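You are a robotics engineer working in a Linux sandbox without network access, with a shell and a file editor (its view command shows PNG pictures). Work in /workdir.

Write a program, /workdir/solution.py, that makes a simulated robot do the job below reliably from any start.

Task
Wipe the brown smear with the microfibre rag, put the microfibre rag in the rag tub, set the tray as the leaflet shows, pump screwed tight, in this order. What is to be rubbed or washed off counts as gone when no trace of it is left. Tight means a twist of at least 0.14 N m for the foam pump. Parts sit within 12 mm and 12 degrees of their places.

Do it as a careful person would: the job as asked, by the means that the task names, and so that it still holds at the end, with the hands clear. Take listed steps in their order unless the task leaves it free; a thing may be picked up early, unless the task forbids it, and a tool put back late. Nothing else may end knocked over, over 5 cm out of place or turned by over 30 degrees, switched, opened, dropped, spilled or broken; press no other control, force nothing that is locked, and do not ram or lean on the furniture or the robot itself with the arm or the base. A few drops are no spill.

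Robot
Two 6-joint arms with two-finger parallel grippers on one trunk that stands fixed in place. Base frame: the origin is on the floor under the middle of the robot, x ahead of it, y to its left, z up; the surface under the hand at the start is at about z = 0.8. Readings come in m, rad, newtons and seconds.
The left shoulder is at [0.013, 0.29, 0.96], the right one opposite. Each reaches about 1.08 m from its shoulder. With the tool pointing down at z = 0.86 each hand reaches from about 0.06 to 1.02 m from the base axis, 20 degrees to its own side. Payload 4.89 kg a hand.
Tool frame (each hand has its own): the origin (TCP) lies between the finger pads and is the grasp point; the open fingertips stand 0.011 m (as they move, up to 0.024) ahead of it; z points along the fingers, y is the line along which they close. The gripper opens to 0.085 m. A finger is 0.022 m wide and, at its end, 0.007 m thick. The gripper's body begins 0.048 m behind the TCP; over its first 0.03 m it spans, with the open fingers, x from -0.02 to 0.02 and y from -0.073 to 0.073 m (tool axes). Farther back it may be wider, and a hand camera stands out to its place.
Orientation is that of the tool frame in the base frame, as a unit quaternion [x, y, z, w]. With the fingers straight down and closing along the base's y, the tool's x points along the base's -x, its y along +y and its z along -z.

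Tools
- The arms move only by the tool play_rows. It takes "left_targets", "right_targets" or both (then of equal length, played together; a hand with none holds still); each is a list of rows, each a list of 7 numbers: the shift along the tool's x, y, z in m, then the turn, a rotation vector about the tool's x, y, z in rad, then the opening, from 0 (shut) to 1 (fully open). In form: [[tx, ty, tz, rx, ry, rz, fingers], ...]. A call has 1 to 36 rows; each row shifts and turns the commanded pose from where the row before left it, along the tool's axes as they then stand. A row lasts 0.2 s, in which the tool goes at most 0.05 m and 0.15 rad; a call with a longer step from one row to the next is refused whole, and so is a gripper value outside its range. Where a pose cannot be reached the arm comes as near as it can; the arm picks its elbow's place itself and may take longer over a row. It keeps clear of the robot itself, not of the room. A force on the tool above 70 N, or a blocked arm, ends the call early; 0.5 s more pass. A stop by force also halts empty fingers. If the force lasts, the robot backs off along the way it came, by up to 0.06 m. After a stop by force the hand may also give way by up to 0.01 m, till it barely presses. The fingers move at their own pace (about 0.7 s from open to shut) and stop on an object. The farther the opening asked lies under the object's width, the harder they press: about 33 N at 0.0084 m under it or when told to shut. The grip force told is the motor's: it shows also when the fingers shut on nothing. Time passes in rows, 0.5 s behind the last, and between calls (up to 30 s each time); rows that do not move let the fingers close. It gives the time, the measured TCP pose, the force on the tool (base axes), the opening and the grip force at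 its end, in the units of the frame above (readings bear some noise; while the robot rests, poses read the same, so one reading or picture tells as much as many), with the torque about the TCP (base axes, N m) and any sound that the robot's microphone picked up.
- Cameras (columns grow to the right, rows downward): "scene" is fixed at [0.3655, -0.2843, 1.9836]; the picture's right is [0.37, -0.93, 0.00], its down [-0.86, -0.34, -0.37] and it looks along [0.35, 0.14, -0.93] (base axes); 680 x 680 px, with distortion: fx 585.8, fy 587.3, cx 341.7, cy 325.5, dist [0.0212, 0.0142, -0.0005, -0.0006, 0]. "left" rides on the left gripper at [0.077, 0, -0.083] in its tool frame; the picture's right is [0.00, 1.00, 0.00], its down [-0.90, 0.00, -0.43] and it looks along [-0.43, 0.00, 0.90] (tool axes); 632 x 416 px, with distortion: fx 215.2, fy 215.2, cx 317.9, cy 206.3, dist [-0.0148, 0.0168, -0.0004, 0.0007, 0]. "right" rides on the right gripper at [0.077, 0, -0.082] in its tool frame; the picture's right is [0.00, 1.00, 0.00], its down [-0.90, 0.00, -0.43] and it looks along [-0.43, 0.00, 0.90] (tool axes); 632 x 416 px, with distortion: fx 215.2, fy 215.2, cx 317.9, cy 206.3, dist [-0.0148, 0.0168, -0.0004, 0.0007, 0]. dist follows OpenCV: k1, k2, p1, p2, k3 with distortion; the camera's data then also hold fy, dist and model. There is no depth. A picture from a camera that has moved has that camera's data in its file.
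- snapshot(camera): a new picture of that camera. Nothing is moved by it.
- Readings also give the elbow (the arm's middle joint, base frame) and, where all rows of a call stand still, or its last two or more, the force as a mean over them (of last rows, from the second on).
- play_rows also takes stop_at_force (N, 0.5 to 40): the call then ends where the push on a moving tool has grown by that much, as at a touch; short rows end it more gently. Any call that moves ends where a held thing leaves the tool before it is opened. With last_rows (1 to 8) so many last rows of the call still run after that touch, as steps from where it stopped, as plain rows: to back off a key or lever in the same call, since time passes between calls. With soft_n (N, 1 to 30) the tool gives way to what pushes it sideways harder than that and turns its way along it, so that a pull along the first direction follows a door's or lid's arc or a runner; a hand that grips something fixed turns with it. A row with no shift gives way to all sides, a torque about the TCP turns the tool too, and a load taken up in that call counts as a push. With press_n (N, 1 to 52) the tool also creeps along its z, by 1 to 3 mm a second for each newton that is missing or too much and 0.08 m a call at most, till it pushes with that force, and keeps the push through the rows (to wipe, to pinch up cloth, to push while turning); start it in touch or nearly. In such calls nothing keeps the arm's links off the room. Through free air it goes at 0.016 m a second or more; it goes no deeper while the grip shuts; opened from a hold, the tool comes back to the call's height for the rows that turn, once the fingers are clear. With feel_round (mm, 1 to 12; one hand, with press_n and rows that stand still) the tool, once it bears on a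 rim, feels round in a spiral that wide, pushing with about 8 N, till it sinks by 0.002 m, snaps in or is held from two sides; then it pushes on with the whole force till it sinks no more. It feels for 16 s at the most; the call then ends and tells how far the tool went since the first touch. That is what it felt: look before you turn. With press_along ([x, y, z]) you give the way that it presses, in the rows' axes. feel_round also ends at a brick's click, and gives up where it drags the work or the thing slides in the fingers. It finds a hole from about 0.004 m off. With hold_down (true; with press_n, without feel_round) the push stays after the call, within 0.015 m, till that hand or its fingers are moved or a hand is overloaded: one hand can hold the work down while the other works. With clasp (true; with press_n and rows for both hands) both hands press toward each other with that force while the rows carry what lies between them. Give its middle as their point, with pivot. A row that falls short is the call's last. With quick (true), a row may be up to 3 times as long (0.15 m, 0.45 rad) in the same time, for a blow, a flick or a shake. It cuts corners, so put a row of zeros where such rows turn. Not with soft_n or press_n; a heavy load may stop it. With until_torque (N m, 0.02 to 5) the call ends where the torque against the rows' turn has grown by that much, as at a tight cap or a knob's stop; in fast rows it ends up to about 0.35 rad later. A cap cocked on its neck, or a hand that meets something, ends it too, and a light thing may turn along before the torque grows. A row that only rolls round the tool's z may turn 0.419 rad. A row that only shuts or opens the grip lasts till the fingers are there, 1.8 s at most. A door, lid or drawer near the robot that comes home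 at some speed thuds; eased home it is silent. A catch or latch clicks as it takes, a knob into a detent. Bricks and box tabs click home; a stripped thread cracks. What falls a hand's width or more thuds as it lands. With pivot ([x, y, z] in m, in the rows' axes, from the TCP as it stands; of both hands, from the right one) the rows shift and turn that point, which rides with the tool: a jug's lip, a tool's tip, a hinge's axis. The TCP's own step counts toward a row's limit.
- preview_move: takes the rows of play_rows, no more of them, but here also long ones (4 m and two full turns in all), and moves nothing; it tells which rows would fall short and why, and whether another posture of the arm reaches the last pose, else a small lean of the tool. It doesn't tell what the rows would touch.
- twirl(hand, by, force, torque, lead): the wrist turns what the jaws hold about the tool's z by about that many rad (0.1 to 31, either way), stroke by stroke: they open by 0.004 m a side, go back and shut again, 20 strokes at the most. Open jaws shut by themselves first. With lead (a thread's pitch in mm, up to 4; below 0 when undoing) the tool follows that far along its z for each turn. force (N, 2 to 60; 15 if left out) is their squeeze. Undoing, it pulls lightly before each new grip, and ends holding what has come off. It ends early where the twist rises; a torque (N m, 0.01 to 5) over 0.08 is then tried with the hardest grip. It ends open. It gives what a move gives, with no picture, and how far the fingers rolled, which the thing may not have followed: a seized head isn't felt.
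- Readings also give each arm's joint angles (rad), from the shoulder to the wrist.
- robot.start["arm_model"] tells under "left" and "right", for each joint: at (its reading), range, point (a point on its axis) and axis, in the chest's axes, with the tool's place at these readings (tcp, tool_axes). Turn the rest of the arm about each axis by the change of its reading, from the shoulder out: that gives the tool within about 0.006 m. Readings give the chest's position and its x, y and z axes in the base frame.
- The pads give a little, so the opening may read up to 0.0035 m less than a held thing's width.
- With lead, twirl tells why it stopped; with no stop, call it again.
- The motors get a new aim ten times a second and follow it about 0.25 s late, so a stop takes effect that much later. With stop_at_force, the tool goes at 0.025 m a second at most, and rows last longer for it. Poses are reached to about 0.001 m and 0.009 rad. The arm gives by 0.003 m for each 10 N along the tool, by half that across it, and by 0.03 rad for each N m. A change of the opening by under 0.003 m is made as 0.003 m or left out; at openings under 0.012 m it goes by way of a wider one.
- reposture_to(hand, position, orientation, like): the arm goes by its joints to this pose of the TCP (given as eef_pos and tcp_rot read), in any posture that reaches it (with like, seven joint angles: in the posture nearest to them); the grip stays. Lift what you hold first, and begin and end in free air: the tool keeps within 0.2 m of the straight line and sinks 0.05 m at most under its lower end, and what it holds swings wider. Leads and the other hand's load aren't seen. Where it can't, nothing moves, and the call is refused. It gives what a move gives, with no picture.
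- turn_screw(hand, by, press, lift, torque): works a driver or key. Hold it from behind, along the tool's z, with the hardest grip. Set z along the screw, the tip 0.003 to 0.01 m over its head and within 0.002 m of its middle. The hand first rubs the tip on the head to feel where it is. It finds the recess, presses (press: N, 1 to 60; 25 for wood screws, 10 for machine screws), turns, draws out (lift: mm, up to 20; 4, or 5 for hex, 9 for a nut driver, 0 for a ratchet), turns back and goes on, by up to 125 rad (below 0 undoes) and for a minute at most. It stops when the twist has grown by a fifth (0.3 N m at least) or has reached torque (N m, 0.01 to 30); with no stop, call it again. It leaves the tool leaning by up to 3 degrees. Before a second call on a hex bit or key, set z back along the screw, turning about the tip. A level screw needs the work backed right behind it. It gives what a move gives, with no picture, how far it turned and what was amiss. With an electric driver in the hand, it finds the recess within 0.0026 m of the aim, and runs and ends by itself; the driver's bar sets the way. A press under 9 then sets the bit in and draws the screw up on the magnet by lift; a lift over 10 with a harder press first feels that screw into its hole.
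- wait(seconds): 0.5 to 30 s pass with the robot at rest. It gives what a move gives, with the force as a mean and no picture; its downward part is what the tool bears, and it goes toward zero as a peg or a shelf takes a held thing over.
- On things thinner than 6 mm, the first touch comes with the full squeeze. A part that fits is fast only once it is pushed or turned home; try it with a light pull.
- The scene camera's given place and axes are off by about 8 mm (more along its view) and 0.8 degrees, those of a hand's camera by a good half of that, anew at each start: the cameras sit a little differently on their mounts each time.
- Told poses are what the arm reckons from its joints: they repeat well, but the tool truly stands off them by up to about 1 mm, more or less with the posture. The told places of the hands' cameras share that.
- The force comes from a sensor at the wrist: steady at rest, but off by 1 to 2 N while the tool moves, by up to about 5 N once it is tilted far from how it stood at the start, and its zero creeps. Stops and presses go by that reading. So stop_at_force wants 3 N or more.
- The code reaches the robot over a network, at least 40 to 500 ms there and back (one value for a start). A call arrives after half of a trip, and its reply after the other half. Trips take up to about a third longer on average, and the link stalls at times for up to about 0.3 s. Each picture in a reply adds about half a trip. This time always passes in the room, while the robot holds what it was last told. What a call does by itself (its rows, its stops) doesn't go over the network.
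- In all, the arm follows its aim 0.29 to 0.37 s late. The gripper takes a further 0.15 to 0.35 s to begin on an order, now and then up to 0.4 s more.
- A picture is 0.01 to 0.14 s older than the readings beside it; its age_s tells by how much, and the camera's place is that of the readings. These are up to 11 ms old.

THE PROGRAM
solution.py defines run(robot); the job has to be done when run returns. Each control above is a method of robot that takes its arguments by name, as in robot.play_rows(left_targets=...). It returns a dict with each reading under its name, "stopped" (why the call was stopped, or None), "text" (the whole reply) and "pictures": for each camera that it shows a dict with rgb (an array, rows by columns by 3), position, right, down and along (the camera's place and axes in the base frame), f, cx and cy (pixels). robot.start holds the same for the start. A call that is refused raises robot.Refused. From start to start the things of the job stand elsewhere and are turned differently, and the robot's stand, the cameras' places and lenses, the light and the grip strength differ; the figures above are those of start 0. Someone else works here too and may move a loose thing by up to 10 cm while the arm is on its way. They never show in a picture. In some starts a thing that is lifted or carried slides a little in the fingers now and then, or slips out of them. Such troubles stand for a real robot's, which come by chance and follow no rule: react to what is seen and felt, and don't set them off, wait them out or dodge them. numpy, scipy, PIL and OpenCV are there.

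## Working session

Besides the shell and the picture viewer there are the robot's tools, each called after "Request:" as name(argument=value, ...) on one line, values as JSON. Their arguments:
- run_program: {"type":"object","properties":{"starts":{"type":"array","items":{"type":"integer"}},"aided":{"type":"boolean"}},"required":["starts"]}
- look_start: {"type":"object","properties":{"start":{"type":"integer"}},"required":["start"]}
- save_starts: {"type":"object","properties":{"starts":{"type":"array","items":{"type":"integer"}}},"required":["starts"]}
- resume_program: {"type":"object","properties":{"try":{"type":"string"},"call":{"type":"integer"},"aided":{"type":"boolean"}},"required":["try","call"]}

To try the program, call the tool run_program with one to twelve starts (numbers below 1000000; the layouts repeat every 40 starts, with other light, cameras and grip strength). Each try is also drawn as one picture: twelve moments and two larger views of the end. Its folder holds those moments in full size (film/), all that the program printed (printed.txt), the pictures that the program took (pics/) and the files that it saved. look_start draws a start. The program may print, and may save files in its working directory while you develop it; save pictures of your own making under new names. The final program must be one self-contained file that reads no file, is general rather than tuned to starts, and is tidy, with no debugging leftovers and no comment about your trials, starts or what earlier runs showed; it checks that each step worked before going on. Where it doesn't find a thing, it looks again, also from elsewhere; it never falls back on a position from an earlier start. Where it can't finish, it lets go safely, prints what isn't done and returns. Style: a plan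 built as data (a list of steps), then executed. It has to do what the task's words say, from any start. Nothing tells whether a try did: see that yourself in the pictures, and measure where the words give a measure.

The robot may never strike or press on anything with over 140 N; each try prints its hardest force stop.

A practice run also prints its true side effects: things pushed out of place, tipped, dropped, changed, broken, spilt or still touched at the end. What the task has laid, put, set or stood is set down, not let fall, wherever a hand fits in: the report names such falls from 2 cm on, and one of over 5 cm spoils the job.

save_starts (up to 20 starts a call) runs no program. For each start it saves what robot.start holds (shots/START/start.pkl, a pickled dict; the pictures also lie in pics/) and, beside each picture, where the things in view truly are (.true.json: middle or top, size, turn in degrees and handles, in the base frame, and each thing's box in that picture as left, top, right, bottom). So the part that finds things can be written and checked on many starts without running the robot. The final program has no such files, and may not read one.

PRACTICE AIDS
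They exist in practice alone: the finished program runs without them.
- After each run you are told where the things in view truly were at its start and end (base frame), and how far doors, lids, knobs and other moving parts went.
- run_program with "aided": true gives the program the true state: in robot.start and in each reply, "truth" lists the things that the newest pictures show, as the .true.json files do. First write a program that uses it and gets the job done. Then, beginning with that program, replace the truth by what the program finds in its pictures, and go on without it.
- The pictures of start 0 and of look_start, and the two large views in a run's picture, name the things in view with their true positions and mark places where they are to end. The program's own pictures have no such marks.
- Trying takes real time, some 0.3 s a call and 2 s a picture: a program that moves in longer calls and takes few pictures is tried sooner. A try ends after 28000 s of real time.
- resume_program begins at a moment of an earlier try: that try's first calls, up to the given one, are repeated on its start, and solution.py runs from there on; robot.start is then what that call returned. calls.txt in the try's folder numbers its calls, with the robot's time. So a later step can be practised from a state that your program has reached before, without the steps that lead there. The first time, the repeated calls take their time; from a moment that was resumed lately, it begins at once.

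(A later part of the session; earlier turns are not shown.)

```bash
cd /workdir; cat src/c_views.py src/d_fitting.py
```

```text
# ------------------------------------------------------------------ pictures

# Colours are (log red/green, log blue/green, log brightness), taken against the counter's.
# Each paint: its colour in the light and in the shade, its scatter in hue and in brightness,
# and how common it is.
PAINTS = {
    "counter": ((0, 0, .06), (.02, -.035, -.35), .012, .11, 6),
    "smear": ((.035, -.05, -.3), (.10, -.17, -.85), .018, .11, 1),
    "glass": ((-.045, .02, -.22), (-.11, .02, -.55), .022, .13, 1),
    "murk": ((-.1, .07, -.65), (.0, .03, -1.1), .035, .13, .5),
    "rag": ((-.1, -.05, -.35), (-.1, -.065, -1.0), .018, .11, 1),
    "purple": ((.03, .27, -.4), (.08, .25, -1.2), .04, .2, .5),
    "brown": ((.11, -.06, -.8), (.19, -.27, -1.55), .04, .14, 3),
    "white": ((-.015, .125, .4), (0, .07, -.35), .02, .13, 1),
    "card": ((-.02, .085, .34), (-.01, .03, -.08), .015, .11, .7),
    "steel": ((-.01, .065, -.28), (0, .04, -1.0), .03, .11, 1),
    "black": ((0, .04, -1.45), (0, 0, -2.9), .07, .15, 2),
    "yellow": ((.035, -.17, .2), (.07, -.27, -.55), .028, .18, 1),
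    "label": ((-.03, -.13, .1), (.0, -.3, -.7), .028, .18, .5),
    "green": ((-.33, -.16, -.35), (-.55, -.4, -1.5), .07, .3, 1),
    "leaf": ((-.08, -.16, -.15), (-.16, -.4, -.65), .035, .2, 1),
    "mint": ((-.26, .03, .35), (-.37, -.05, -.5), .045, .18, 1),
    "tube": ((-.06, .05, .25), (-.08, .0, -.15), .018, .12, .3),
    "teal": ((-.2, .14, -.6), (-.56, .08, -1.4), .06, .3, 1),
    "blue": ((-.22, .33, -.35), (-.64, .55, -.9), .06, .4, 1),
    "pink": ((.25, .12, -.2), (.62, .35, -.55), .06, .38, 1),
    "orange": ((.3, -.36, -.2), (.45, -.75, -.75), .055, .28, 1),
    "wood": ((.225, -.17, -.35), (.30, -.4, -1.15), .04, .16, 1),
    "hole": ((.28, -.25, -1.4), (.5, -.65, -2.6), .09, .2, 1),
}
SHOWS_COUNTER = ("counter", "smear", "glass")
GROUND = ("counter", "smear", "brown")
LABEL_PAINTS = ("label", "yellow", "counter", "smear", "card", "white")
BALL = directions(150)


def blurred(image, sigma):
    return cv2.GaussianBlur(image, (0, 0), sigma)


def sampled(image, pixels):
    """The image's values at a grid of pixel positions; zero outside it."""
    return cv2.remap(image, pixels.astype(np.float32), None, cv2.INTER_LINEAR)


class Camera:
    """What is learnt of a hand camera: how it sits on the tool, and how it sees the counter."""

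    def __init__(self, picture, tool):
        told = pose(picture["position"], Rotation.from_matrix(
            np.array([picture["right"], picture["down"], picture["along"]], float).T).as_rotvec())
        self.told_mount = self.mount = inverse(tool) @ told
        self.focal = np.array([picture["f"], picture.get("fy", picture["f"])])
        self.centre = np.array([picture["cx"], picture["cy"]])
        self.shape = picture["rgb"].shape[:2]
        lens = np.array([[self.focal[0], 0, self.centre[0]], [0, self.focal[1], self.centre[1]], [0, 0, 1]])
        self.maps = u, v = cv2.initUndistortRectifyMap(
            lens, np.array(picture.get("dist", [0.0] * 5), float), None, lens, self.shape[::-1], cv2.CV_32FC1)
        self.blind = (u < 1) | (v < 1) | (u > self.shape[1] - 2) | (v > self.shape[0] - 2)
        self.pixels = np.stack(np.meshgrid(np.arange(self.shape[1]), np.arange(self.shape[0])), -1)
        self.counter_colour = None


class View:
    """One picture, freed of distortion and colour cast, with the chance of each paint at each pixel."""

    def __init__(self, camera, picture, tool, robot):
        self.camera, self.tool, self.robot = camera, tool, robot
        rgb = cv2.remap(picture["rgb"].astype(np.float32), *camera.maps, cv2.INTER_CUBIC,
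                        borderMode=cv2.BORDER_REPLICATE).clip(0, 255)
        x, y, _ = np.moveaxis(self.on_level(camera.pixels, COUNTER), -1, 0)
        worktop = (x > 0.3) & (x < 1.15) & (y > -0.8) & (y < 0.5)
        if camera.counter_colour is None:
            colours = rgb[worktop & (x > 0.45) & (rgb.sum(-1) > 0.5 * np.percentile(rgb.sum(-1), 90))]
            camera.counter_colour = np.median(colours, axis=0)
        self.colour = rgb / camera.counter_colour
        self.grain = np.median(norm(self.colour[::3, 2:] - self.colour[::3, :-2]))
        red, green, blue = np.moveaxis(np.log(blurred(self.colour, 0.8) + 0.02), -1, 0)
        self.tone = np.stack([red - green, blue - green, (red + green + blue) / 3], -1)
        self.ground = self.counter_tone(worktop)
        self.shade = self.ground[..., 2] - self.tone[..., 2]
        self.chances = self.classify(worktop)
        self.mask_robot()

    def mask_robot(self):
        """Count the pixels that the robot's balls (x, y, z, radius) cover as unseen."""
        mask = self.camera.blind.astype(np.uint8)
        for *centre, radius in self.robot:
            if (centre - self.eye) @ self.pose[:3, 2] > radius:
                pixels = self.project(centre + radius * BALL).clip(-4000, 4000).round().astype(np.int32)
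                cv2.fillConvexPoly(mask, cv2.convexHull(pixels), 1)
        self.unseen = mask > 0

    def counter_tone(self, worktop):
        """The colour that the bare counter would have at each pixel, with its light and glare."""
        tone, worktop = self.tone[::4, ::4], worktop[::4, ::4]
        a, b, light = np.moveaxis(tone, -1, 0)
        bare = (worktop & (np.abs(a + 0.15 * b) < 0.025) & (light > -0.5)
                & (np.abs(b - 0.1 * light - 0.2 * np.maximum(light - 0.1, 0)) < 0.035))
        bare &= cv2.morphologyEx(np.ascontiguousarray(light), cv2.MORPH_GRADIENT, np.ones((3, 3))) < 0.2
        count, patches = cv2.connectedComponents(bare.astype(np.uint8), connectivity=4)
        yellowish = np.bincount(patches.ravel(), (b < 0.035).ravel(), count) / np.bincount(patches.ravel()).clip(1)
        bare &= yellowish[patches] > 0.2
        for slack in (0.12, 0.07, 0.07):
            weight = bare.astype(np.float32)[..., None]
            near, far = ((blurred(tone * weight, sigma), blurred(weight, sigma)[..., None]) for sigma in (4, 16))
            ground = (near[0] + 0.1 * far[0]) / (near[1] + 0.1 * far[1] + 1e-5)
            bare &= light > ground[..., 2] - slack
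        return cv2.resize(ground, self.camera.shape[::-1], interpolation=cv2.INTER_LINEAR)

    def classify(self, worktop):
        plain = worktop & (np.abs(self.tone - self.ground).max(-1) < 0.08)
        rough = self.tone[..., 1] - blurred(self.tone[..., 1], 3.0)
        grain = 1.6 * np.median(np.abs(rough[plain])) if plain.any() else 0.01
        noise = (grain * np.exp(-self.tone[..., 2])) ** 2
        planes = {True: cv2.split(self.tone - self.ground), False: cv2.split(self.tone)}
        likely = {}
        for name, (lit, shaded, scatter, light_scatter, share) in PAINTS.items():
            scale = np.array([1.25, 1.0, scatter / light_scatter])
            way = (np.array(shaded) - lit) * scale
            off = [(plane - start) * float(s) for plane, start, s in zip(planes[name in SHOWS_COUNTER], lit, scale)]
            along = sum(o * float(w) for o, w in zip(off, way / (way @ way))).clip(0, 1)
            variance = noise + scatter ** 2
            miss = 1 + sum((o - along * float(w)) ** 2 for o, w in zip(off, way)) / (8 * variance)
            miss *= miss
            likely[name] = share / (variance * miss * miss * miss)
        total = sum(likely.values()) + 1.5
        return {name: (value / total * 255).astype(np.uint8) for name, value in likely.items()}

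    def chance(self, paints):
        return sum(self.chances[name].astype(np.float32) for name in paints) / 255

    @property
    def pose(self):
        return self.tool @ self.camera.mount

    @property
    def eye(self):
        return self.pose[:3, 3]

    def project(self, points):
        local = (points - self.eye) @ self.pose[:3, :3]
        return local[..., :2] / np.maximum(local[..., 2:], 1e-3) * self.camera.focal + self.camera.centre

    def on_level(self, pixels, level):
        """Where the pixels' rays meet the height `level`."""
        axes = self.pose[:3, :3].T
        rays = (pixels - self.camera.centre) / self.camera.focal @ axes[:2] + axes[2]
        return self.eye + rays * ((level - self.eye[2]) / np.minimum(rays[..., 2], -1e-3))[..., None]


# ------------------------------------------------------------------ finding models in pictures

WELL_BACKED, UNBACKED = 0.5, 0.32


def silhouette(view, part, where):
    """The part's corners that lie on its outline in the picture, in their order, and their pixels."""
    pixels = view.project(apply(where, part.corners)).clip(-4000, 4000)
    order = cv2.convexHull(pixels.astype(np.float32), returnPoints=False)[:, 0]
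    return part.corners[order], pixels[order]


def covered(view, placed, grow=1):
    """The pixels that the given (part, pose) pairs take up."""
    mask = np.zeros(view.camera.shape, np.uint8)
    for part, where in placed:
        cv2.fillConvexPoly(mask, silhouette(view, part, where)[1].round().astype(np.int32), 1)
    return cv2.dilate(mask, np.ones((2 * grow + 1,) * 2, np.uint8)) > 0


class Evidence:
    """How far each pixel of a view speaks for each of a model's coats, and against the bare ground.

    Pixels that are `masked` tell nothing, but water the rest down by the share `doubt`.
    """

    def __init__(self, view, model, masked=False, doubt=0.0):
        self.view, self.model = view, model
        self.seen = ~(view.unseen | masked)
        heeded = self.seen + doubt * (masked & ~view.unseen)
        layers = []
        for coat in model.coats:
            own = view.chance(coat)
            ground = view.chance([paint for paint in GROUND if paint not in coat] or GROUND[:1])
            layers.append((own - ground - 0.25 * (1 - own - ground)) * self.seen)
        self.key = view.chance([model.key]) * self.seen
        self.layers = np.pad(np.stack(layers + [heeded, self.key, self.seen], dtype=np.float32), ((0, 0), (1, 1), (1, 1)))

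    def look_up(self, poses, points, normals):
        """For points of the model: how squarely they face the camera, and their rows and columns."""
        camera = self.view.camera
        relative = inverse(self.view.pose) @ poses
        local = apply(relative, points)
        facing = -np.sum(normals @ np.swapaxes(relative[:, :3, :3], 1, 2) * local, -1) / norm(local)
        pixels = local[..., :2] / np.maximum(local[..., 2:], 1e-3) * camera.focal + camera.centre + 1.5
        return (facing, pixels[..., 1].clip(0, camera.shape[0] + 1).astype(int),
                pixels[..., 0].clip(0, camera.shape[1] + 1).astype(int))

    def sums(self, poses):
        """Per pose and coat, with the halo last: the summed evidence, the seen weight, the whole weight."""
        model = self.model
        facing, rows, columns = self.look_up(poses, model.points, model.normals)
        weight, groups = facing.clip(0), np.eye(len(model.coats))[model.coat_of]
        body = [(weight * value) @ groups for value in (
            self.layers[model.coat_of, rows, columns], self.layers[-3, rows, columns], 1.0)]
        facing, rows, columns = self.look_up(poses, model.halo, model.halo_normals)
        weight = (1 - np.abs(facing) / 0.35).clip(0)
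        halo = [(weight * value).sum(1) for value in (
            self.layers[-2, rows, columns], self.layers[-1, rows, columns], 1.0)]
        return np.stack([np.c_[b, h] for b, h in zip(body, halo)])


def scores(evidence, poses):
    """How well each pose agrees with the views (-1 to 1), and how many whole views of it there are."""
    sums = [entry.sums(poses) for entry in evidence]
    sight = sum(entry[1, :, :-1].sum(1) / entry[2, :, :-1].sum(1) for entry in sums)
    value, seen, whole = sum(sums)
    means = value / (seen + 0.25 * whole / len(evidence) + 1e-6) * 1.25 ** (1 / np.maximum(sight, 1))[:, None]
    weights = np.sqrt(whole[:, :-1] + 1.0)
    return np.sum(means[:, :-1] * weights, 1) / weights.sum(1) - means[:, -1], sight


def proposals(evidence, rests, level, count=250):
    """Poses that put some key-coloured point of the model on a pixel of that colour."""
    model, view = evidence.model, evidence.view
    strength = blurred(evidence.key, 1.0)
    strength = (strength > 0.35) * strength / np.sqrt(cv2.blur(strength, (31, 31)) + 0.01)
    if not strength.any():
        return np.zeros((0, 4, 4))
    total = np.cumsum(strength.ravel(), dtype=float)
    pixels = view.camera.pixels.reshape(-1, 2)[np.searchsorted(total, RANDOM.random(count) * total[-1])]
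    keyed = np.array([model.key in coat for coat in model.coats])[model.coat_of]
    poses = spin("z", RANDOM.uniform(-np.pi, np.pi, count)) @ rests[RANDOM.integers(len(rests), size=count)]
    points = apply(poses, RANDOM.choice(model.points[keyed], count)[:, None])[:, 0]
    return pose(view.on_level(pixels, level + points[:, 2]) - points) @ poses


def freedom(shifts, turns, axes=np.eye(3)):
    """The motions (columns: shift and turn) that are a given size along and about each of the axes."""
    return np.kron(np.eye(2), axes) * np.r_[np.ones(3) * shifts, np.ones(3) * turns]


def climb(evidence, poses, motions, allowed=None, rounds=6):
    """The best pose that ever smaller random motions lead to from the given ones."""
    def rate(tried):
        return scores(evidence, tried)[0] - (0 if allowed is None else 2 * ~allowed(tried))

    values = rate(poses)
    for k in range(rounds):
        keep = np.argsort(-values)[:max(3, 24 >> k)]
        steps = 0.7 ** k * RANDOM.normal(size=(240 // len(keep), len(keep), 6)) @ motions.T
        steps[0] = 0
        tried = nudged(poses[keep], steps, evidence[0].model.centre)
        values = rate(tried.reshape(-1, 4, 4)).reshape(steps.shape[:2])
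        poses, values = tried[values.argmax(0), np.arange(len(keep))], values.max(0)
    return poses[values.argmax()]


ROUND = np.linspace(0, 2 * np.pi, 180, endpoint=False)
SPOKES = np.c_[np.cos(ROUND), np.sin(ROUND), 0 * ROUND]


def label_votes(evidence, where):
    """For each angle round a labelled thing, how well a view agrees with its label being centred there."""
    radius, low, high = evidence.model.label
    points = radius * SPOKES + np.linspace(low + 0.004, high - 0.004, 9)[:, None, None] * UP
    facing, rows, columns = evidence.look_up(where[None], points.reshape(-1, 3), np.tile(SPOKES, (9, 1)))
    paper = np.pad(evidence.view.chance(LABEL_PAINTS) * evidence.seen, 1) - evidence.layers[-2]
    votes = ((facing - 0.3).clip(0) * paper[rows, columns]).reshape(9, -1).mean(0)
    return (np.abs(wrap(ROUND - ROUND[:, None])) < LABEL_SPAN) @ votes


def nozzle_votes(evidence, where):
    """For each angle round the pump, how well a view agrees with its nozzle pointing there."""
    points = (np.linspace(0.021, 0.032, 5)[:, None, None] * SPOKES + NOZZLE_HEIGHT * UP).reshape(-1, 3)
    _, rows, columns = evidence.look_up(where[None], points, points)
    key, seen = evidence.layers[-2:, rows, columns]
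    eye = apply(inverse(where), evidence.view.eye[None])[0]
    hidden = np.any([part.screens(eye, points, 10.0 if "mint" in part.paints else 1.0, 0.002)
                     for part in evidence.model.solids[:-1]], axis=0)
    sunken = apply(where, points)[:, 2] < COUNTER + 0.001
    votes = (~hidden * (key - 0.35 * seen) - 2 * sunken).reshape(5, -1).mean(0) - 0.1 * (SPOKES @ where[2, :3]).clip(0)
    return (np.abs(wrap(ROUND - ROUND[:, None])) < NOZZLE_SPAN) @ votes


def front_of(votes):
    """The angle that the votes speak for, and the doubt in it."""
    belief = np.exp((votes - votes.max()) / 0.25)
    mean = belief @ np.exp(1j * ROUND) / belief.sum()
    offsets = wrap(ROUND - np.angle(mean))
    return ROUND[np.argmax(belief * (2 - np.abs(offsets).clip(max=1)))], np.sqrt(belief @ offsets ** 2 / belief.sum())


def outline(view, model, where):
    """Per part, points along its visible outline and their outward normals in the picture."""
    eye = apply(inverse(where), view.eye[None])[0]
    for part in model.parts:
        towards = eye - part.middle[:3, 3]
        if part.role == "bulk" or (part.flat and towards @ part.middle[:3, 2] < 0.25 * norm(towards)):
            continue
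        corners, pixels = silhouette(view, part, where)
        if len(corners) < 3:
            continue
        sides = np.roll(pixels, -1, 0) - pixels
        ends = np.r_[0, np.cumsum(norm(sides))]
        along = np.linspace(0, ends[-1], int(np.clip(ends[-1] / 2.5, 6, 150)), endpoint=False)
        k = np.searchsorted(ends, along, side="right") - 1
        share = ((along - ends[k]) / norm(sides)[k])[:, None]
        points = corners[k] * (1 - share) + np.roll(corners, -1, 0)[k] * share
        keep = np.ones(len(points), bool)
        for other in model.solids:
            if other is not part and not part.flat:
                keep &= ~other.screens(eye, points, 10.0 if other.paints[0] == part.paints[0] else 1.0)
        if keep.any():
            yield part, points[keep], (sides[k] @ [[0, -1], [1, 0]] / norm(sides)[k, None])[keep]


def edge_gaps(view, model, where, reach, seen):
    """Match a model's outline to the edges within `reach` pixels of it.

    Gives the outline's seen points, the pixels that each moves outward per metre along the
    base axes, the pixels by which it should, the trust in that, and the edge's contrast over the grain.
    """
    offsets = np.arange(-reach - 2, reach + 2.1, 0.5)
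    found = [(np.zeros((0, 3)), np.zeros((0, 3)), np.zeros(0), np.zeros(0), np.zeros(0))]
    for part, points, normals in outline(view, model, where):
        points = apply(where, points)
        grid = view.project(points)[:, None] + offsets[:, None] * normals[:, None]

        def profile(image):
            return sum(sampled(image, grid + k * normals[:, None, ::-1] * [1, -1]) for k in (-1, 0, 1)) / 3

        colour = profile(view.colour)
        if part.role == "line":
            light = colour.mean(-1) * (1 if part.paints == ("gold",) else -1)
            sharpness = 2 * light[:, 4:-4] - light[:, :-8] - light[:, 8:]
            merit = (light[:, 4:-4] - np.maximum(light[:, :-8], light[:, 8:])) / 0.12
        else:
            sharpness = norm(colour[:, 6:-2] - colour[:, 2:-6])
            own = profile(view.chance(part.paints))
            merit = (0.25 + 0.75 * (own[:, :-8] - own[:, 8:])).clip(0) * np.sqrt(sharpness / 0.15)
        rows = np.arange(len(points))[:, None]
        k = np.argmax(merit * (1 - 0.3 * np.abs(offsets[4:-4]) / reach), 1)[:, None]
        trust = merit[rows, k][:, 0].clip(0, 1) ** 2
        near = (k + np.arange(-2, 3)).clip(1, merit.shape[1] - 2)
        k = near[rows, sharpness[rows, near].argmax(1)[:, None]]
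        before, peak, after = sharpness[rows, k + np.arange(-1, 2)].T
        gaps = offsets[4:-4][k[:, 0]] + (0.25 * (before - after) / np.minimum(before - 2 * peak + after, -1e-6)).clip(-0.3, 0.3)
        keep = sampled(seen.view(np.uint8), grid[rows, k + [0, 4, 8]]).min(1) > 0
        local = (points - view.eye) @ view.pose[:3, :3]
        across = normals * view.camera.focal / local[:, 2:]
        pulls = np.c_[across, -np.sum(across * local[:, :2], 1) / local[:, 2]] @ view.pose[:3, :3].T
        found.append([column[keep] for column in (points, pulls, gaps, trust, peak - 1.5 * view.grain)])
    return [np.concatenate(column) for column in zip(*found)]


def balance(edges, reach, about):
    """The normal equations for a shift and a turn about a point that would close the gaps."""
    points, pulls, gaps, trust, _ = edges
    rows = np.c_[pulls, np.cross(points - about, pulls)]
    weights = trust / (1 + (gaps / (0.3 * reach)) ** 2) ** 2 / 3.0
    return rows.T @ (weights[:, None] * rows), rows.T @ (weights * gaps)


def fitted(evidence, start, motions, reaches=(5, 3, 2, 2)):
    """The pose within about `motions` of `start` whose outline lies on the pictures' edges."""
    where, moved, model = start, np.zeros(6), evidence[0].model
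    for reach in reaches:
        edges = zip(*(edge_gaps(entry.view, model, where, reach, entry.seen) for entry in evidence))
        stiffness, force = balance(map(np.concatenate, edges), reach, model.middle(where))
        step = np.linalg.solve(motions.T @ stiffness @ motions + np.eye(6), motions.T @ force - moved)
        moved += step
        where = nudged(where, motions @ step, model.centre)
    return where


def backing(evidence, where):
    """The share of the model's seen outline that lies on edges of the pictures, more or less as its colours agree."""
    edges = zip(*(edge_gaps(entry.view, entry.model, where, 4, entry.seen) for entry in evidence))
    _, _, gaps, _, contrast = map(np.concatenate, edges)
    share = np.sum((1.8 - np.abs(gaps)).clip(0, 1) * (contrast / 0.05).clip(0, 1)) / (len(gaps) + 5)
    return share + 0.25 * scores(evidence, where[None])[0][0]


def best_fit(evidence, starts, motions, reaches, favour=0.0):
    """The best backed of the fits from several poses, and its backing. The first pose may be favoured."""
    fits = []
    for start in starts:
        where = fitted(evidence, start, motions, reaches)
        fits.append((where, backing(evidence, where)))
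        if fits[-1][1] + favour > 0.85:
            break
    return max(fits, key=lambda fit: fit[1] + favour * (fit is fits[0]))


def marks_aligned(views, tray):
    """The tray's pose turned to where its printed marks show best."""
    turned = tray @ spin("z", np.radians(np.arange(-30, 31, 3)) - heading(tray[:3, 0]))
    return max(turned, key=lambda where: sum(
        edge_gaps(view, MODELS["tray"], where, 2, ~view.unseen)[3].sum() for view in views))


def calibrate(views, tray):
    """Correct the cameras' mounts by their views of the tray and of their own open finger pads."""
    cameras = list(dict.fromkeys(view.camera for view in views))
    slack = np.concatenate([[.02, .02, 1e-4, 1e-4, 1e-4, .2]] + [np.repeat([.006, .008], 3)] * len(cameras)
                           + [np.repeat([5e-4, 1.2e-3], 3)] * len(views))
    state = np.zeros(len(slack))
    tools, start = [view.tool for view in views], tray
    for reach in (14, 9, 6, 4, 3, 2, 2, 2):
        stiffness, force = np.diag(slack ** -2.0), -state / slack ** 2
        for k, view in enumerate(views):
            mount = 6 + 6 * cameras.index(view.camera) + np.arange(6)
            stray = 6 + 6 * len(cameras) + 6 * k + np.arange(6)
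            for model, where, unseen in ((MODELS["tray"], tray, view.unseen), (OPEN_PADS, view.tool, view.camera.blind)):
                motion = np.zeros((6, len(slack)))
                motion[:, mount] = -np.kron(np.eye(2), view.pose[:3, :3])
                if where is tray:
                    motion[:, stray] = -np.eye(6)
                    motion[:, :6] = np.eye(6)
                    motion[:3, 5] = np.cross(UP, view.eye - tray[:3, 3])
                matrix, vector = balance(edge_gaps(view, model, where, reach, ~unseen), reach, view.eye)
                stiffness += motion.T @ matrix @ motion
                force += motion.T @ vector
        state += np.linalg.solve(stiffness, force)
        steps = state.reshape(-1, 6)
        tray = nudged(start, steps[0], np.zeros(3))
        for camera, step in zip(cameras, steps[1:]):
            camera.mount = camera.told_mount @ pose(step[:3], step[3:])
        for view, tool, step in zip(views, tools, steps[1 + len(cameras):]):
            view.tool = nudged(tool, step, view.camera.mount[:3, 3])
            view.mask_robot()
    return tray
```

```bash
cd /workdir; cat src/e_arms.py src/f_scene.py
```

```text
# ------------------------------------------------------------------ arms

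SIDE = {"left": 1.0, "right": -1.0}
UPPER_ARM, FOREARM, WRIST_ASIDE, WRIST_AHEAD, HAND_LENGTH = 0.425, 0.392, 0.134, 0.1, 0.2421
FULL_OPENING, ROLL_LIMIT = 0.085, 3.0
ROW_SHIFT, ROW_TURN, MOST_ROWS = 0.045, 0.14, 36
DOWN = spin("y", np.pi)

# Balls that fill the hand: x, y, z, radius, and the share of a fingertip's place that they add.
FINGER_BALLS = np.array(
    [(x, .004, z, .0045, 1) for x in (-.0068, 0, .0068) for z in (-.0042, -.012, -.02)]
    + [(x * side, y, z, r, share) for side in (-1, 1) for x, y, z, r, share in (
        (.004, .008, -.03, .008, 1), (.004, .016, -.048, .014, 1), (.012, .01, -.058, .009, .5),
        (.004, .041, -.061, .014, .5))]
    + [(0, .027, -.069, .022, 0), (0, .053, -.069, .022, 0)])
BODY_BALLS = np.array([(0, 0, -.069, .022), (.082, 0, -.094, .027), (.05, 0, -.11, .022), (0, 0, -.1, .043),
                       (0, 0, -.145, .043), (0, 0, -.19, .043), (0, 0, -HAND_LENGTH, .058)])
ARM_RADII = np.repeat([0.062, 0.055, 0.055, 0.05], [4, 7, 2, 1])
BALL_RADII = np.concatenate([FINGER_BALLS[:, 3], FINGER_BALLS[:, 3], BODY_BALLS[:, 3], ARM_RADII])
IN_OWN_PICTURE = slice(2 * len(FINGER_BALLS) + 1)


def other(hand):
    return HANDS[1 - HANDS.index(hand)]


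def fingertip(width):
    """How far ahead of the TCP the fingers end at this opening."""
    return np.sqrt(0.0575 ** 2 - (width / 2 - 0.0057) ** 2) - 0.033


def hand_balls(width):
    """The centres of the hand's balls in the tool's frame."""
    tip = np.stack(np.broadcast_arrays(0.0, width / 2, fingertip(width)), -1)
    finger = FINGER_BALLS[:, :3] + FINGER_BALLS[:, 4:] * tip[..., None, :]
    body = np.broadcast_to(BODY_BALLS[:, :3], finger.shape[:-2] + (len(BODY_BALLS), 3))
    return np.concatenate([finger, finger * [1, -1, 1], body], -2)


class Posture:
    """How an arm stands, elbow up, for each of a batch of tool poses.

    `ease` is below 0 where the arm cannot take the pose, and 1 where it is far from all limits.
    """

    def __init__(self, hand, tools):
        self.side, self.tools = SIDE[hand], tools
        self.shoulder = np.array([0.06, 0.42 * self.side, 0.96])
        self.wrist = tools[..., :3, 3] - HAND_LENGTH * tools[..., :3, 2]
        flat = norm((self.wrist - self.shoulder)[..., :2]).clip(0.15)
        pan = heading(self.wrist - self.shoulder) + self.side * np.arcsin(WRIST_ASIDE / flat)
        self.ahead = np.stack([np.cos(pan), np.sin(pan), 0 * pan], -1)
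        self.aside = np.cross(UP, self.ahead)
        sideways = np.einsum("...i,...ij->...j", self.aside, tools[..., :3, :3])
        self.pitch = np.arctan2(-np.sum(self.ahead * tools[..., :3, 2], -1), -tools[..., 2, 2])
        self.roll = np.arctan2(sideways[..., 0], sideways[..., 1])
        self.out = np.sqrt(flat ** 2 - WRIST_ASIDE ** 2) - WRIST_AHEAD * np.cos(self.pitch)
        self.rise = self.wrist[..., 2] - self.shoulder[2] + WRIST_AHEAD * np.sin(self.pitch)
        self.span = np.hypot(self.out, self.rise)
        self.ease = np.minimum.reduce([
            (0.811 - self.span) / 0.03, (flat - 0.25) / 0.05, (ROLL_LIMIT - np.abs(self.roll)) / 0.3,
            (0.95 - np.abs(sideways[..., 2])) / 0.1, (1.5 - np.abs(self.pitch)) / 0.2,
            (1.4 - np.abs(pan)) / 0.2, (self.wrist[..., 0] - 0.22) / 0.05]).clip(max=1)

    def balls(self, width):
        """The centres of the balls that fill the hand and the arm."""
        cosine = (self.span ** 2 + UPPER_ARM ** 2 - FOREARM ** 2) / (2 * UPPER_ARM * self.span)
        slope = (np.arctan2(self.rise, self.out) + np.arccos(cosine.clip(-1, 1)))[..., None]
        elbow = self.shoulder + UPPER_ARM * (np.cos(slope) * self.ahead + np.sin(slope) * UP)
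        end = self.shoulder + self.out[..., None] * self.ahead + self.rise[..., None] * UP
        inward = -self.side * WRIST_ASIDE * self.aside
        arm = ([self.shoulder + inward + (elbow - self.shoulder) * k / 4 for k in range(1, 5)]
               + [elbow + (end - elbow) * k / 6 for k in range(7)]
               + [end + inward / 2, end + inward, (end + inward + self.wrist) / 2])
        return np.concatenate([apply(self.tools, hand_balls(width)), np.stack(arm, -2)], -2)


def paced(way, pace=ROW_SHIFT):
    """Poses along a way, one row apart, from its first to its last."""
    cost = np.r_[0, np.cumsum(np.maximum(norm(np.diff(way[:, :3, 3], axis=0)) / pace,
                                         norm(turn_of(inverse(way[:-1]) @ way[1:])) / ROW_TURN) + 1e-6)]
    places = np.interp(np.linspace(0, cost[-1], int(cost[-1]) + 2), cost, np.arange(len(way)))
    legs = places.astype(int).clip(max=len(way) - 2)
    return np.array([between(way[k], way[k + 1], [place - k])[0] for k, place in zip(legs, places)])


class Arms:
    """The robot's controls, in terms of poses, with its latest readings."""

    def __init__(self, robot):
        self.robot, self.readings = robot, dict(robot.start)
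        self.opening = {hand: min(self.width(hand), FULL_OPENING) for hand in HANDS}
        self.cameras = {}

    def tool(self, hand):
        return pose(self.readings[hand + "_eef_pos"], Rotation.from_quat(self.readings[hand + "_tcp_rot"]).as_rotvec())

    def width(self, hand):
        return self.readings[hand + "_width"]

    def grips(self, hand):
        """Whether something keeps the fingers from the opening that they were asked for."""
        return self.width(hand) > self.opening[hand] + 0.0015

    def torque(self, hand):
        return np.array(self.readings[hand + "_ft_torque"])

    def balls(self, hand):
        return Posture(hand, self.tool(hand)).balls(np.clip(self.width(hand), 0, FULL_OPENING))

    def follow(self, hand, poses, **options):
        """Play the rows that lead from each pose to the next. Gives why they were stopped, or None."""
        steps = inverse(poses[:-1]) @ poses[1:]
        rows = np.c_[steps[:, :3, 3], turn_of(steps), np.full(len(steps), self.opening[hand] / FULL_OPENING)]
        for k in range(0, len(rows), MOST_ROWS):
            self.readings.update(self.robot.play_rows(**{hand + "_targets": rows[k:k + MOST_ROWS].tolist()}, **options))
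            if self.readings["stopped"]:
                return self.readings["stopped"]
        return None

    def go(self, hand, *targets, pace=ROW_SHIFT, **options):
        """Move in straight lines through the target poses."""
        ends = [self.tool(hand), *targets]
        legs = [paced(np.array(pair), pace)[1:] for pair in zip(ends, targets)]
        return self.follow(hand, np.concatenate([ends[:1], *legs]), **options)

    def set_fingers(self, hand, width, rows=1, **options):
        self.opening[hand] = float(np.clip(width, 0.0, FULL_OPENING))
        return self.follow(hand, np.array([np.eye(4)] * (rows + 1)), **options)

    def view(self, hand):
        """Take a picture, in which what the robot hides counts as unseen."""
        self.readings.update(self.robot.snapshot(camera=hand))
        picture, tool = self.readings["pictures"][hand], self.tool(hand)
        if hand not in self.cameras:
            self.cameras[hand] = Camera(picture, tool)
        return View(self.cameras[hand], picture, tool, np.vstack([
            np.c_[self.balls(hand), BALL_RADII][IN_OWN_PICTURE],
            np.c_[self.balls(other(hand)), BALL_RADII + 0.005]]))


# ------------------------------------------------------------------ the scene

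FAR, RAG_SWEEP = 0.04, 0.08
DOUBTFUL, CONVINCING, SMEAR_FITS = 0.0, 0.3, 0.45
HEAD = 0.152 * UP
SLIDING, WIDE_REACHES = freedom([0.008, 0.008, 0], [0, 0, 0.18]), (10, 7, 5, 3, 2, 2)
GRID_STEP = 0.003
GRID = np.stack([*np.meshgrid(np.arange(0.15, 1.4, GRID_STEP), np.arange(-1.05, 0.85, GRID_STEP), indexing="ij")], -1)


class Thing:
    """A thing of the job: where it is believed to be, and what is known of its label.

    It is `lost` when a picture has shown that it is no longer there.
    """

    def __init__(self, name, kind):
        self.name, self.kind, self.model = name, kind, MODELS[kind]
        self.pose, self.lost = None, True
        self.riders = []
        self.reaches = WIDE_REACHES if self.model.reach > 0.1 else (5, 3, 2, 2)
        self.votes = np.zeros(len(ROUND))

    def __str__(self):
        return "the " + self.name

    @property
    def middle(self):
        return self.model.middle(self.pose)

    @property
    def upright(self):
        return lean(self.pose) < 0.35

    @property
    def rests(self):
        """The ways in which it may be set down: upright if it is, or else in any way that it can lie."""
        return self.model.rests[1:] if self.kind == "pump" else self.model.rests[:1 if self.upright else None]

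    def move_to(self, where):
        """Believe the thing, with all that rides on it, to have been moved to a new pose."""
        for rider in self.riders:
            rider.move_to(where @ inverse(self.pose) @ rider.pose)
        self.pose, self.lost = where, False

    def play(self, views=1):
        """The motions by which the believed pose may be wrong.

        Things slide and turn where they rest. A cover may sit cocked on its glass.
        The pump may lie anyhow, but that takes two views to tell.
        """
        if self.kind == "cover" and self.pose[2, 3] > COUNTER + 0.04:
            return freedom(0.003, [0.15, 0.15, 0])
        if self.kind == "pump" and views > 1:
            return freedom(0.004, [0.1, 0.1, 0], self.pose[:3, :3])
        turns = self.model.symmetry > 1 or self.model.reach > 0.1 or not self.upright
        return freedom([0.004, 0.004, 0], [0, 0, turns * min(0.15, 0.006 / self.model.reach)])

    def find_front(self, evidence):
        """Add what the views show of the label or nozzle to what was seen before, and turn the pose to it."""
        if not self.model.label and self.kind != "pump":
            return
        for entry in evidence:
            votes = (label_votes if self.model.label else nozzle_votes)(entry, self.pose)
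            self.votes = self.votes + votes * (0.2 / norm(entry.view.eye - self.middle)) ** 2
        turn = front_of(self.votes)[0] - np.pi
        self.pose, self.votes = self.pose @ spin("z", turn), np.roll(self.votes, -round(turn / ROUND[1]))


class Scene:
    """All that is known of the counter and the things on it."""

    def __init__(self, kinds):
        self.things = {name: Thing(name, kind) for name, kind in kinds.items()}
        self.low, self.high = np.array([0.2, -1.0]), np.array([1.2, 0.8])
        self.smear = np.zeros((0, 2))

    def __getitem__(self, name):
        return self.things[name]

    def known(self, but=()):
        return [thing for thing in self.things.values() if thing.pose is not None and thing not in but]

    def on_counter(self, points, inset=0.0):
        x, y = points[..., 0], points[..., 1]
        return (x > self.low[0] + inset) & (x < self.high[0] - inset) & (y > self.low[1] + inset) & (y < self.high[1] - inset)

    def gaps(self, centres, radii, but=()):
        """For each set of balls, how far it stays from the counter, the walls and each thing."""
        found = [centres[..., 2] - COUNTER, self.high[0] - centres[..., 0], self.high[1] - centres[..., 1]]
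        found = [(gap - radii).min(-1) for gap in found]
        for thing in self.known(but):
            gap = np.broadcast_to(radii + FAR, centres.shape[:-1]).copy()
            near = norm(centres - thing.middle) < thing.model.reach + gap
            local = apply(inverse(thing.pose), centres[near])
            gap[near] = np.min([part.distance(local) for part in thing.model.solids], axis=0)
            found.append((gap - radii).min(-1))
        return np.stack(found, -1).clip(max=FAR)

    def plan_view(self, views, picture, level=COUNTER, but=None):
        """The mean over the views of `picture(view)` at the grid's points, where it is seen."""
        points = np.concatenate([GRID, np.full(GRID.shape[:2] + (1,), level)], -1)
        screens = [] if but is None else [(part, thing.pose) for thing in self.known(but) for part in thing.model.solids]
        total, weight = 0.0, 1e-3
        for view in views:
            pixels = view.project(points)
            seen = sampled((~(view.unseen | covered(view, screens, 3))).astype(np.float32), pixels) > 0.99
            seen = seen / norm(points - view.eye) ** 3
            total, weight = total + seen * sampled(picture(view), pixels), weight + seen
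        return total / weight, weight > 0.1

    def patch_of(self, views, paints, level, but):
        """The grid's points in the largest patch that has these paints."""
        chance = self.plan_view(views, lambda view: view.chance(paints), level, but)[0]
        inside = (chance > 0.4) & self.on_counter(GRID, 0.02)
        inside = cv2.morphologyEx(inside.astype(np.uint8), cv2.MORPH_OPEN, np.ones((3, 3)))
        count, patches = cv2.connectedComponents(cv2.dilate(inside, np.ones((5, 5))))
        sizes = np.bincount(patches[inside > 0], minlength=count + 1)
        return GRID[(patches == sizes.argmax()) & (inside > 0)]

    def locate_smear(self, views):
        """Lay the smear's outline where the counter is darker within it than round it. Gives how well it fits."""
        dark, seen = self.plan_view(views, lambda view: view.shade.clip(0, 0.4) * view.chance(GROUND), but=())
        shape = cv2.fillConvexPoly(np.zeros((81, 81), np.float32), (SMEAR_OUTLINE[:, ::-1] / GRID_STEP + 40.5).astype(np.int32), 1)
        rim = cv2.dilate(shape, np.ones((13, 13))) - shape
        fit = cv2.filter2D((dark / 0.2 - 1) * (seen & self.on_counter(GRID, 0.04)), -1, shape / shape.sum() - rim / rim.sum())
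        centre = GRID.reshape(-1, 2)[fit.argmax()]
        if fit.max() > SMEAR_FITS:
            self.smear = centre + (np.argwhere(shape) - 40) * GRID_STEP
        return fit.max()

    def traces(self, view):
        """The points on and round the smear's place that look darker than the counter next to them."""
        shade = view.shade.clip(0)
        spots = cv2.morphologyEx(shade, cv2.MORPH_TOPHAT, np.ones((35, 35))) > 0.11
        spots &= ~(view.unseen | covered(view, [(part, thing.pose) for thing in self.known() for part in thing.model.solids], 5))
        spots = cv2.morphologyEx(spots.astype(np.uint8), cv2.MORPH_OPEN, np.ones((2, 3)))
        points = view.on_level(view.camera.pixels[spots > 0], COUNTER)[:, :2]
        return points[cdist(points, self.smear[::3]).min(1) < 0.008]

    def measure_counter(self, views):
        """Find the counter's four edges; walls stand at the far one and the left one."""
        rises = np.zeros((2,) + GRID.shape[:2])
        for view in views:
            light, seen = self.plan_view([view], lambda view: np.ascontiguousarray(view.tone[..., 2]))
            seen = cv2.erode(seen.astype(np.uint8), np.ones((5, 5)))
            rises += seen * np.clip(np.gradient(blurred(light, 1.0)), -0.04, 0.04)
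        for axis, places, splits in ((0, GRID[:, 0, 0], (0.5, 1.0)), (1, GRID[0, :, 1], (-0.6, 0.45))):
            rise = rises[axis].sum(1 - axis)
            self.low[axis] = places[np.argmax(rise * (places < splits[0]))]
            self.high[axis] = places[np.argmin(rise * (places > splits[1]))]

    def agreement(self, thing, view):
        """How well a view from near and above bears out the believed pose, and how much of the thing it would show."""
        pixel, sight = view.project(thing.middle), view.eye - thing.middle
        if norm(sight) > min(0.5, 2 * sight[2]) or np.any((pixel < 0) | (pixel > view.camera.shape[::-1])):
            return 0.0, 0.0
        return np.ravel(scores(self.evidence(thing, [view], thing.pose), thing.pose[None]))

    def review(self, view, but=()):
        """Check the things against a new view, and follow those that were moved."""
        for thing in self.known(but):
            score, sight = self.agreement(thing, view)
            if sight > 0.6 and (thing.lost or score < DOUBTFUL
                                and backing(self.evidence(thing, [view], thing.pose), thing.pose) < UNBACKED):
                self.track(thing, view)

    def locate(self, thing, views, tumbled=False):
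        """Search the views for a thing, also where it was, and say whether it is found."""
        where, score = self.search(thing, views, tumbled=tumbled)
        hinted = bool(score > CONVINCING / 2)
        starts = [where] * hinted + [thing.pose] * (thing.pose is not None)
        if starts:
            thing.move_to(starts[0])
            evidence = self.evidence(thing, views, thing.pose)
            where, backed = best_fit(evidence, starts, thing.play(len(views)), thing.reaches)
            found = score > CONVINCING or backed > (UNBACKED if hinted else WELL_BACKED)
            thing.move_to(where if found else starts[-1])
            thing.lost, thing.votes = not found, np.zeros(len(ROUND))
            thing.find_front(evidence)
        return not thing.lost

    def evidence(self, thing, views, where=None):
        """The views' evidence of a thing, less what other things would hide of it in a pose, or else anywhere."""
        def hides(part, place, eye):
            return where is None or (norm((place @ part.middle)[:3, 3] - eye) < norm(thing.model.middle(where) - eye)
                                     and apply(place, part.corners)[:, 2].max() > thing.model.middle(where)[2])

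        parts = [(part, rival.pose) for rival in self.known([thing, self["tray"]]) if not rival.lost
                 for part in rival.model.solids]
        found = []
        for view in views:
            masked = covered(view, [entry for entry in parts if hides(*entry, view.eye)])
            if thing.kind in ("pump", "bottle"):
                masked &= view.chance([thing.model.key]) < 0.5
            if where is None:
                masked |= ~self.on_counter(view.on_level(view.camera.pixels, COUNTER))
            found.append(Evidence(view, thing.model, masked, 0.3 * (where is None)))
        return found

    def plausible(self, thing, poses):
        """Whether the thing would be on the counter in these poses, and not inside another."""
        middles = thing.model.middle(poses)
        if thing.name == "leaflet":
            return self.on_counter(middles) & (poses[:, 0, 0] > 0.85) & (poses[:, 0, 3] > self["tray"].middle[0])
        return self.on_counter(middles) & (self.gaps(middles[:, None], 0.005, [thing, self["tray"]]).min(-1) > 0)

    def search(self, thing, views, within=np.inf, tumbled=False):
        """Look for a thing in the views, within a distance of where it was. Gives its pose and score."""
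        model, evidence = thing.model, self.evidence(thing, views)
        tumbled |= thing.name == "pump"

        def allowed(poses):
            near = thing.pose is None or norm((model.middle(poses) - thing.middle)[:, :2]) < within
            return self.plausible(thing, poses) & near

        rests = model.rests if tumbled else model.rests[:1]
        poses = np.concatenate([proposals(entry, rests, COUNTER, 3000 // len(views)) for entry in evidence])
        poses = poses[allowed(poses)]
        if not len(poses):
            return None, -1.0
        size = 0.004 + 0.08 * model.reach
        where = climb(evidence, poses[::1 + len(poses) // 800], freedom([size, size, 0], [0, 0, 0.3]), allowed)
        tray = self["tray"]
        if thing is not tray and norm((model.middle(where) - tray.middle)[:2]) < 0.14:
            where = shift(z=TRAY_FLOOR) @ where
        if thing.name == "stand":
            where = best_fit(evidence, where @ spin("z", ROUND[:90:9]), SLIDING, WIDE_REACHES)[0]
        elif thing is tray:
            where = marks_aligned(views, where)
        elif thing.name != "pump" and lean(where) > 0.35:
            turned = nudged(where, [0, 0, 0, 0, 0, np.pi], model.centre)
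            starts = [start @ shift(z=along) for along in (0, -0.012, 0.012, -0.024, 0.024) for start in (where, turned)]
            where = best_fit(self.evidence(thing, views, where), starts, SLIDING, WIDE_REACHES)[0]
        elif thing.name == "pump" and len(views) > 1:
            head = where[:3, :3] @ HEAD + where[:3, 3]
            heads = head + np.multiply.outer(np.linspace(-0.03, 0.1, 14), views[-1].eye - head)[:, None]
            turns = Rotation.random(150, rng=RANDOM).as_rotvec()
            poses = np.concatenate([[where], (pose(heads, turns) @ pose(-HEAD)).reshape(-1, 4, 4)])
            where = climb(evidence, poses, freedom(0.005, 0.2), lambda p: model.lowest(p) > COUNTER - 0.004, 9)
        return where, scores(evidence, where[None])[0][0]

    def track(self, thing, view):
        """Follow a thing that should be about where it was, and say whether it is still known."""
        evidence, start = self.evidence(thing, [view], thing.pose), thing.pose
        if scores(evidence, start[None])[1] < 0.15 or (thing.lost and thing.kind == "pump"):
            return not thing.lost

        def starts():
            yield start
            yield climb(evidence, start[None].repeat(6, 0), 2 * thing.play())
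            where, score = self.search(thing, [view], within=0.14)
            if score > CONVINCING:
                yield where

        where, backed = best_fit(evidence, starts(), thing.play(), thing.reaches, 0.2 * (not thing.lost))
        moved = norm(thing.model.middle(where) - thing.middle)
        thing.lost = backed < (WELL_BACKED if thing.lost or moved > 0.012 else UNBACKED)
        if not thing.lost:
            if moved > 0.012:
                print(f"{thing} is {moved:.3f} m from where it was")
                thing.move_to(where)
                thing.lost, thing.votes = thing.kind == "pump", np.zeros(len(ROUND))
            thing.pose = where
            thing.find_front(evidence)
        return not thing.lost

    def track_in_hand(self, thing, view):
        """Measure how a held thing sits. It is only taken to have slid or turned where that fits clearly better."""
        evidence, axes, reaches = [Evidence(view, thing.model)], view.tool[:3, :3], (6, 4, 3, 2)
        where, backed = best_fit(evidence, [thing.pose], freedom([0.0015, 0.0015, 0], 0), reaches)
        slides = RANDOM.normal(size=(24, 6)) @ freedom([0.006, 0, 0.006], [0, 0.15, 0], axes).T
        slides *= np.linspace(0, 1.5, len(slides))[:, None]
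        starts = nudged(thing.pose, slides, apply(inverse(thing.pose), view.tool[None, :3, 3])[0])
        play = freedom([0.002, 0.0006, 0.002], [0.005, 0.03, 0.005], axes)
        slid, better = best_fit(evidence, starts, play, reaches, 0.2)
        if max(backed, better) > UNBACKED:
            thing.move_to(slid if better > backed + 0.07 * (thing.kind != "pump") else where)
            thing.find_front(evidence)
```

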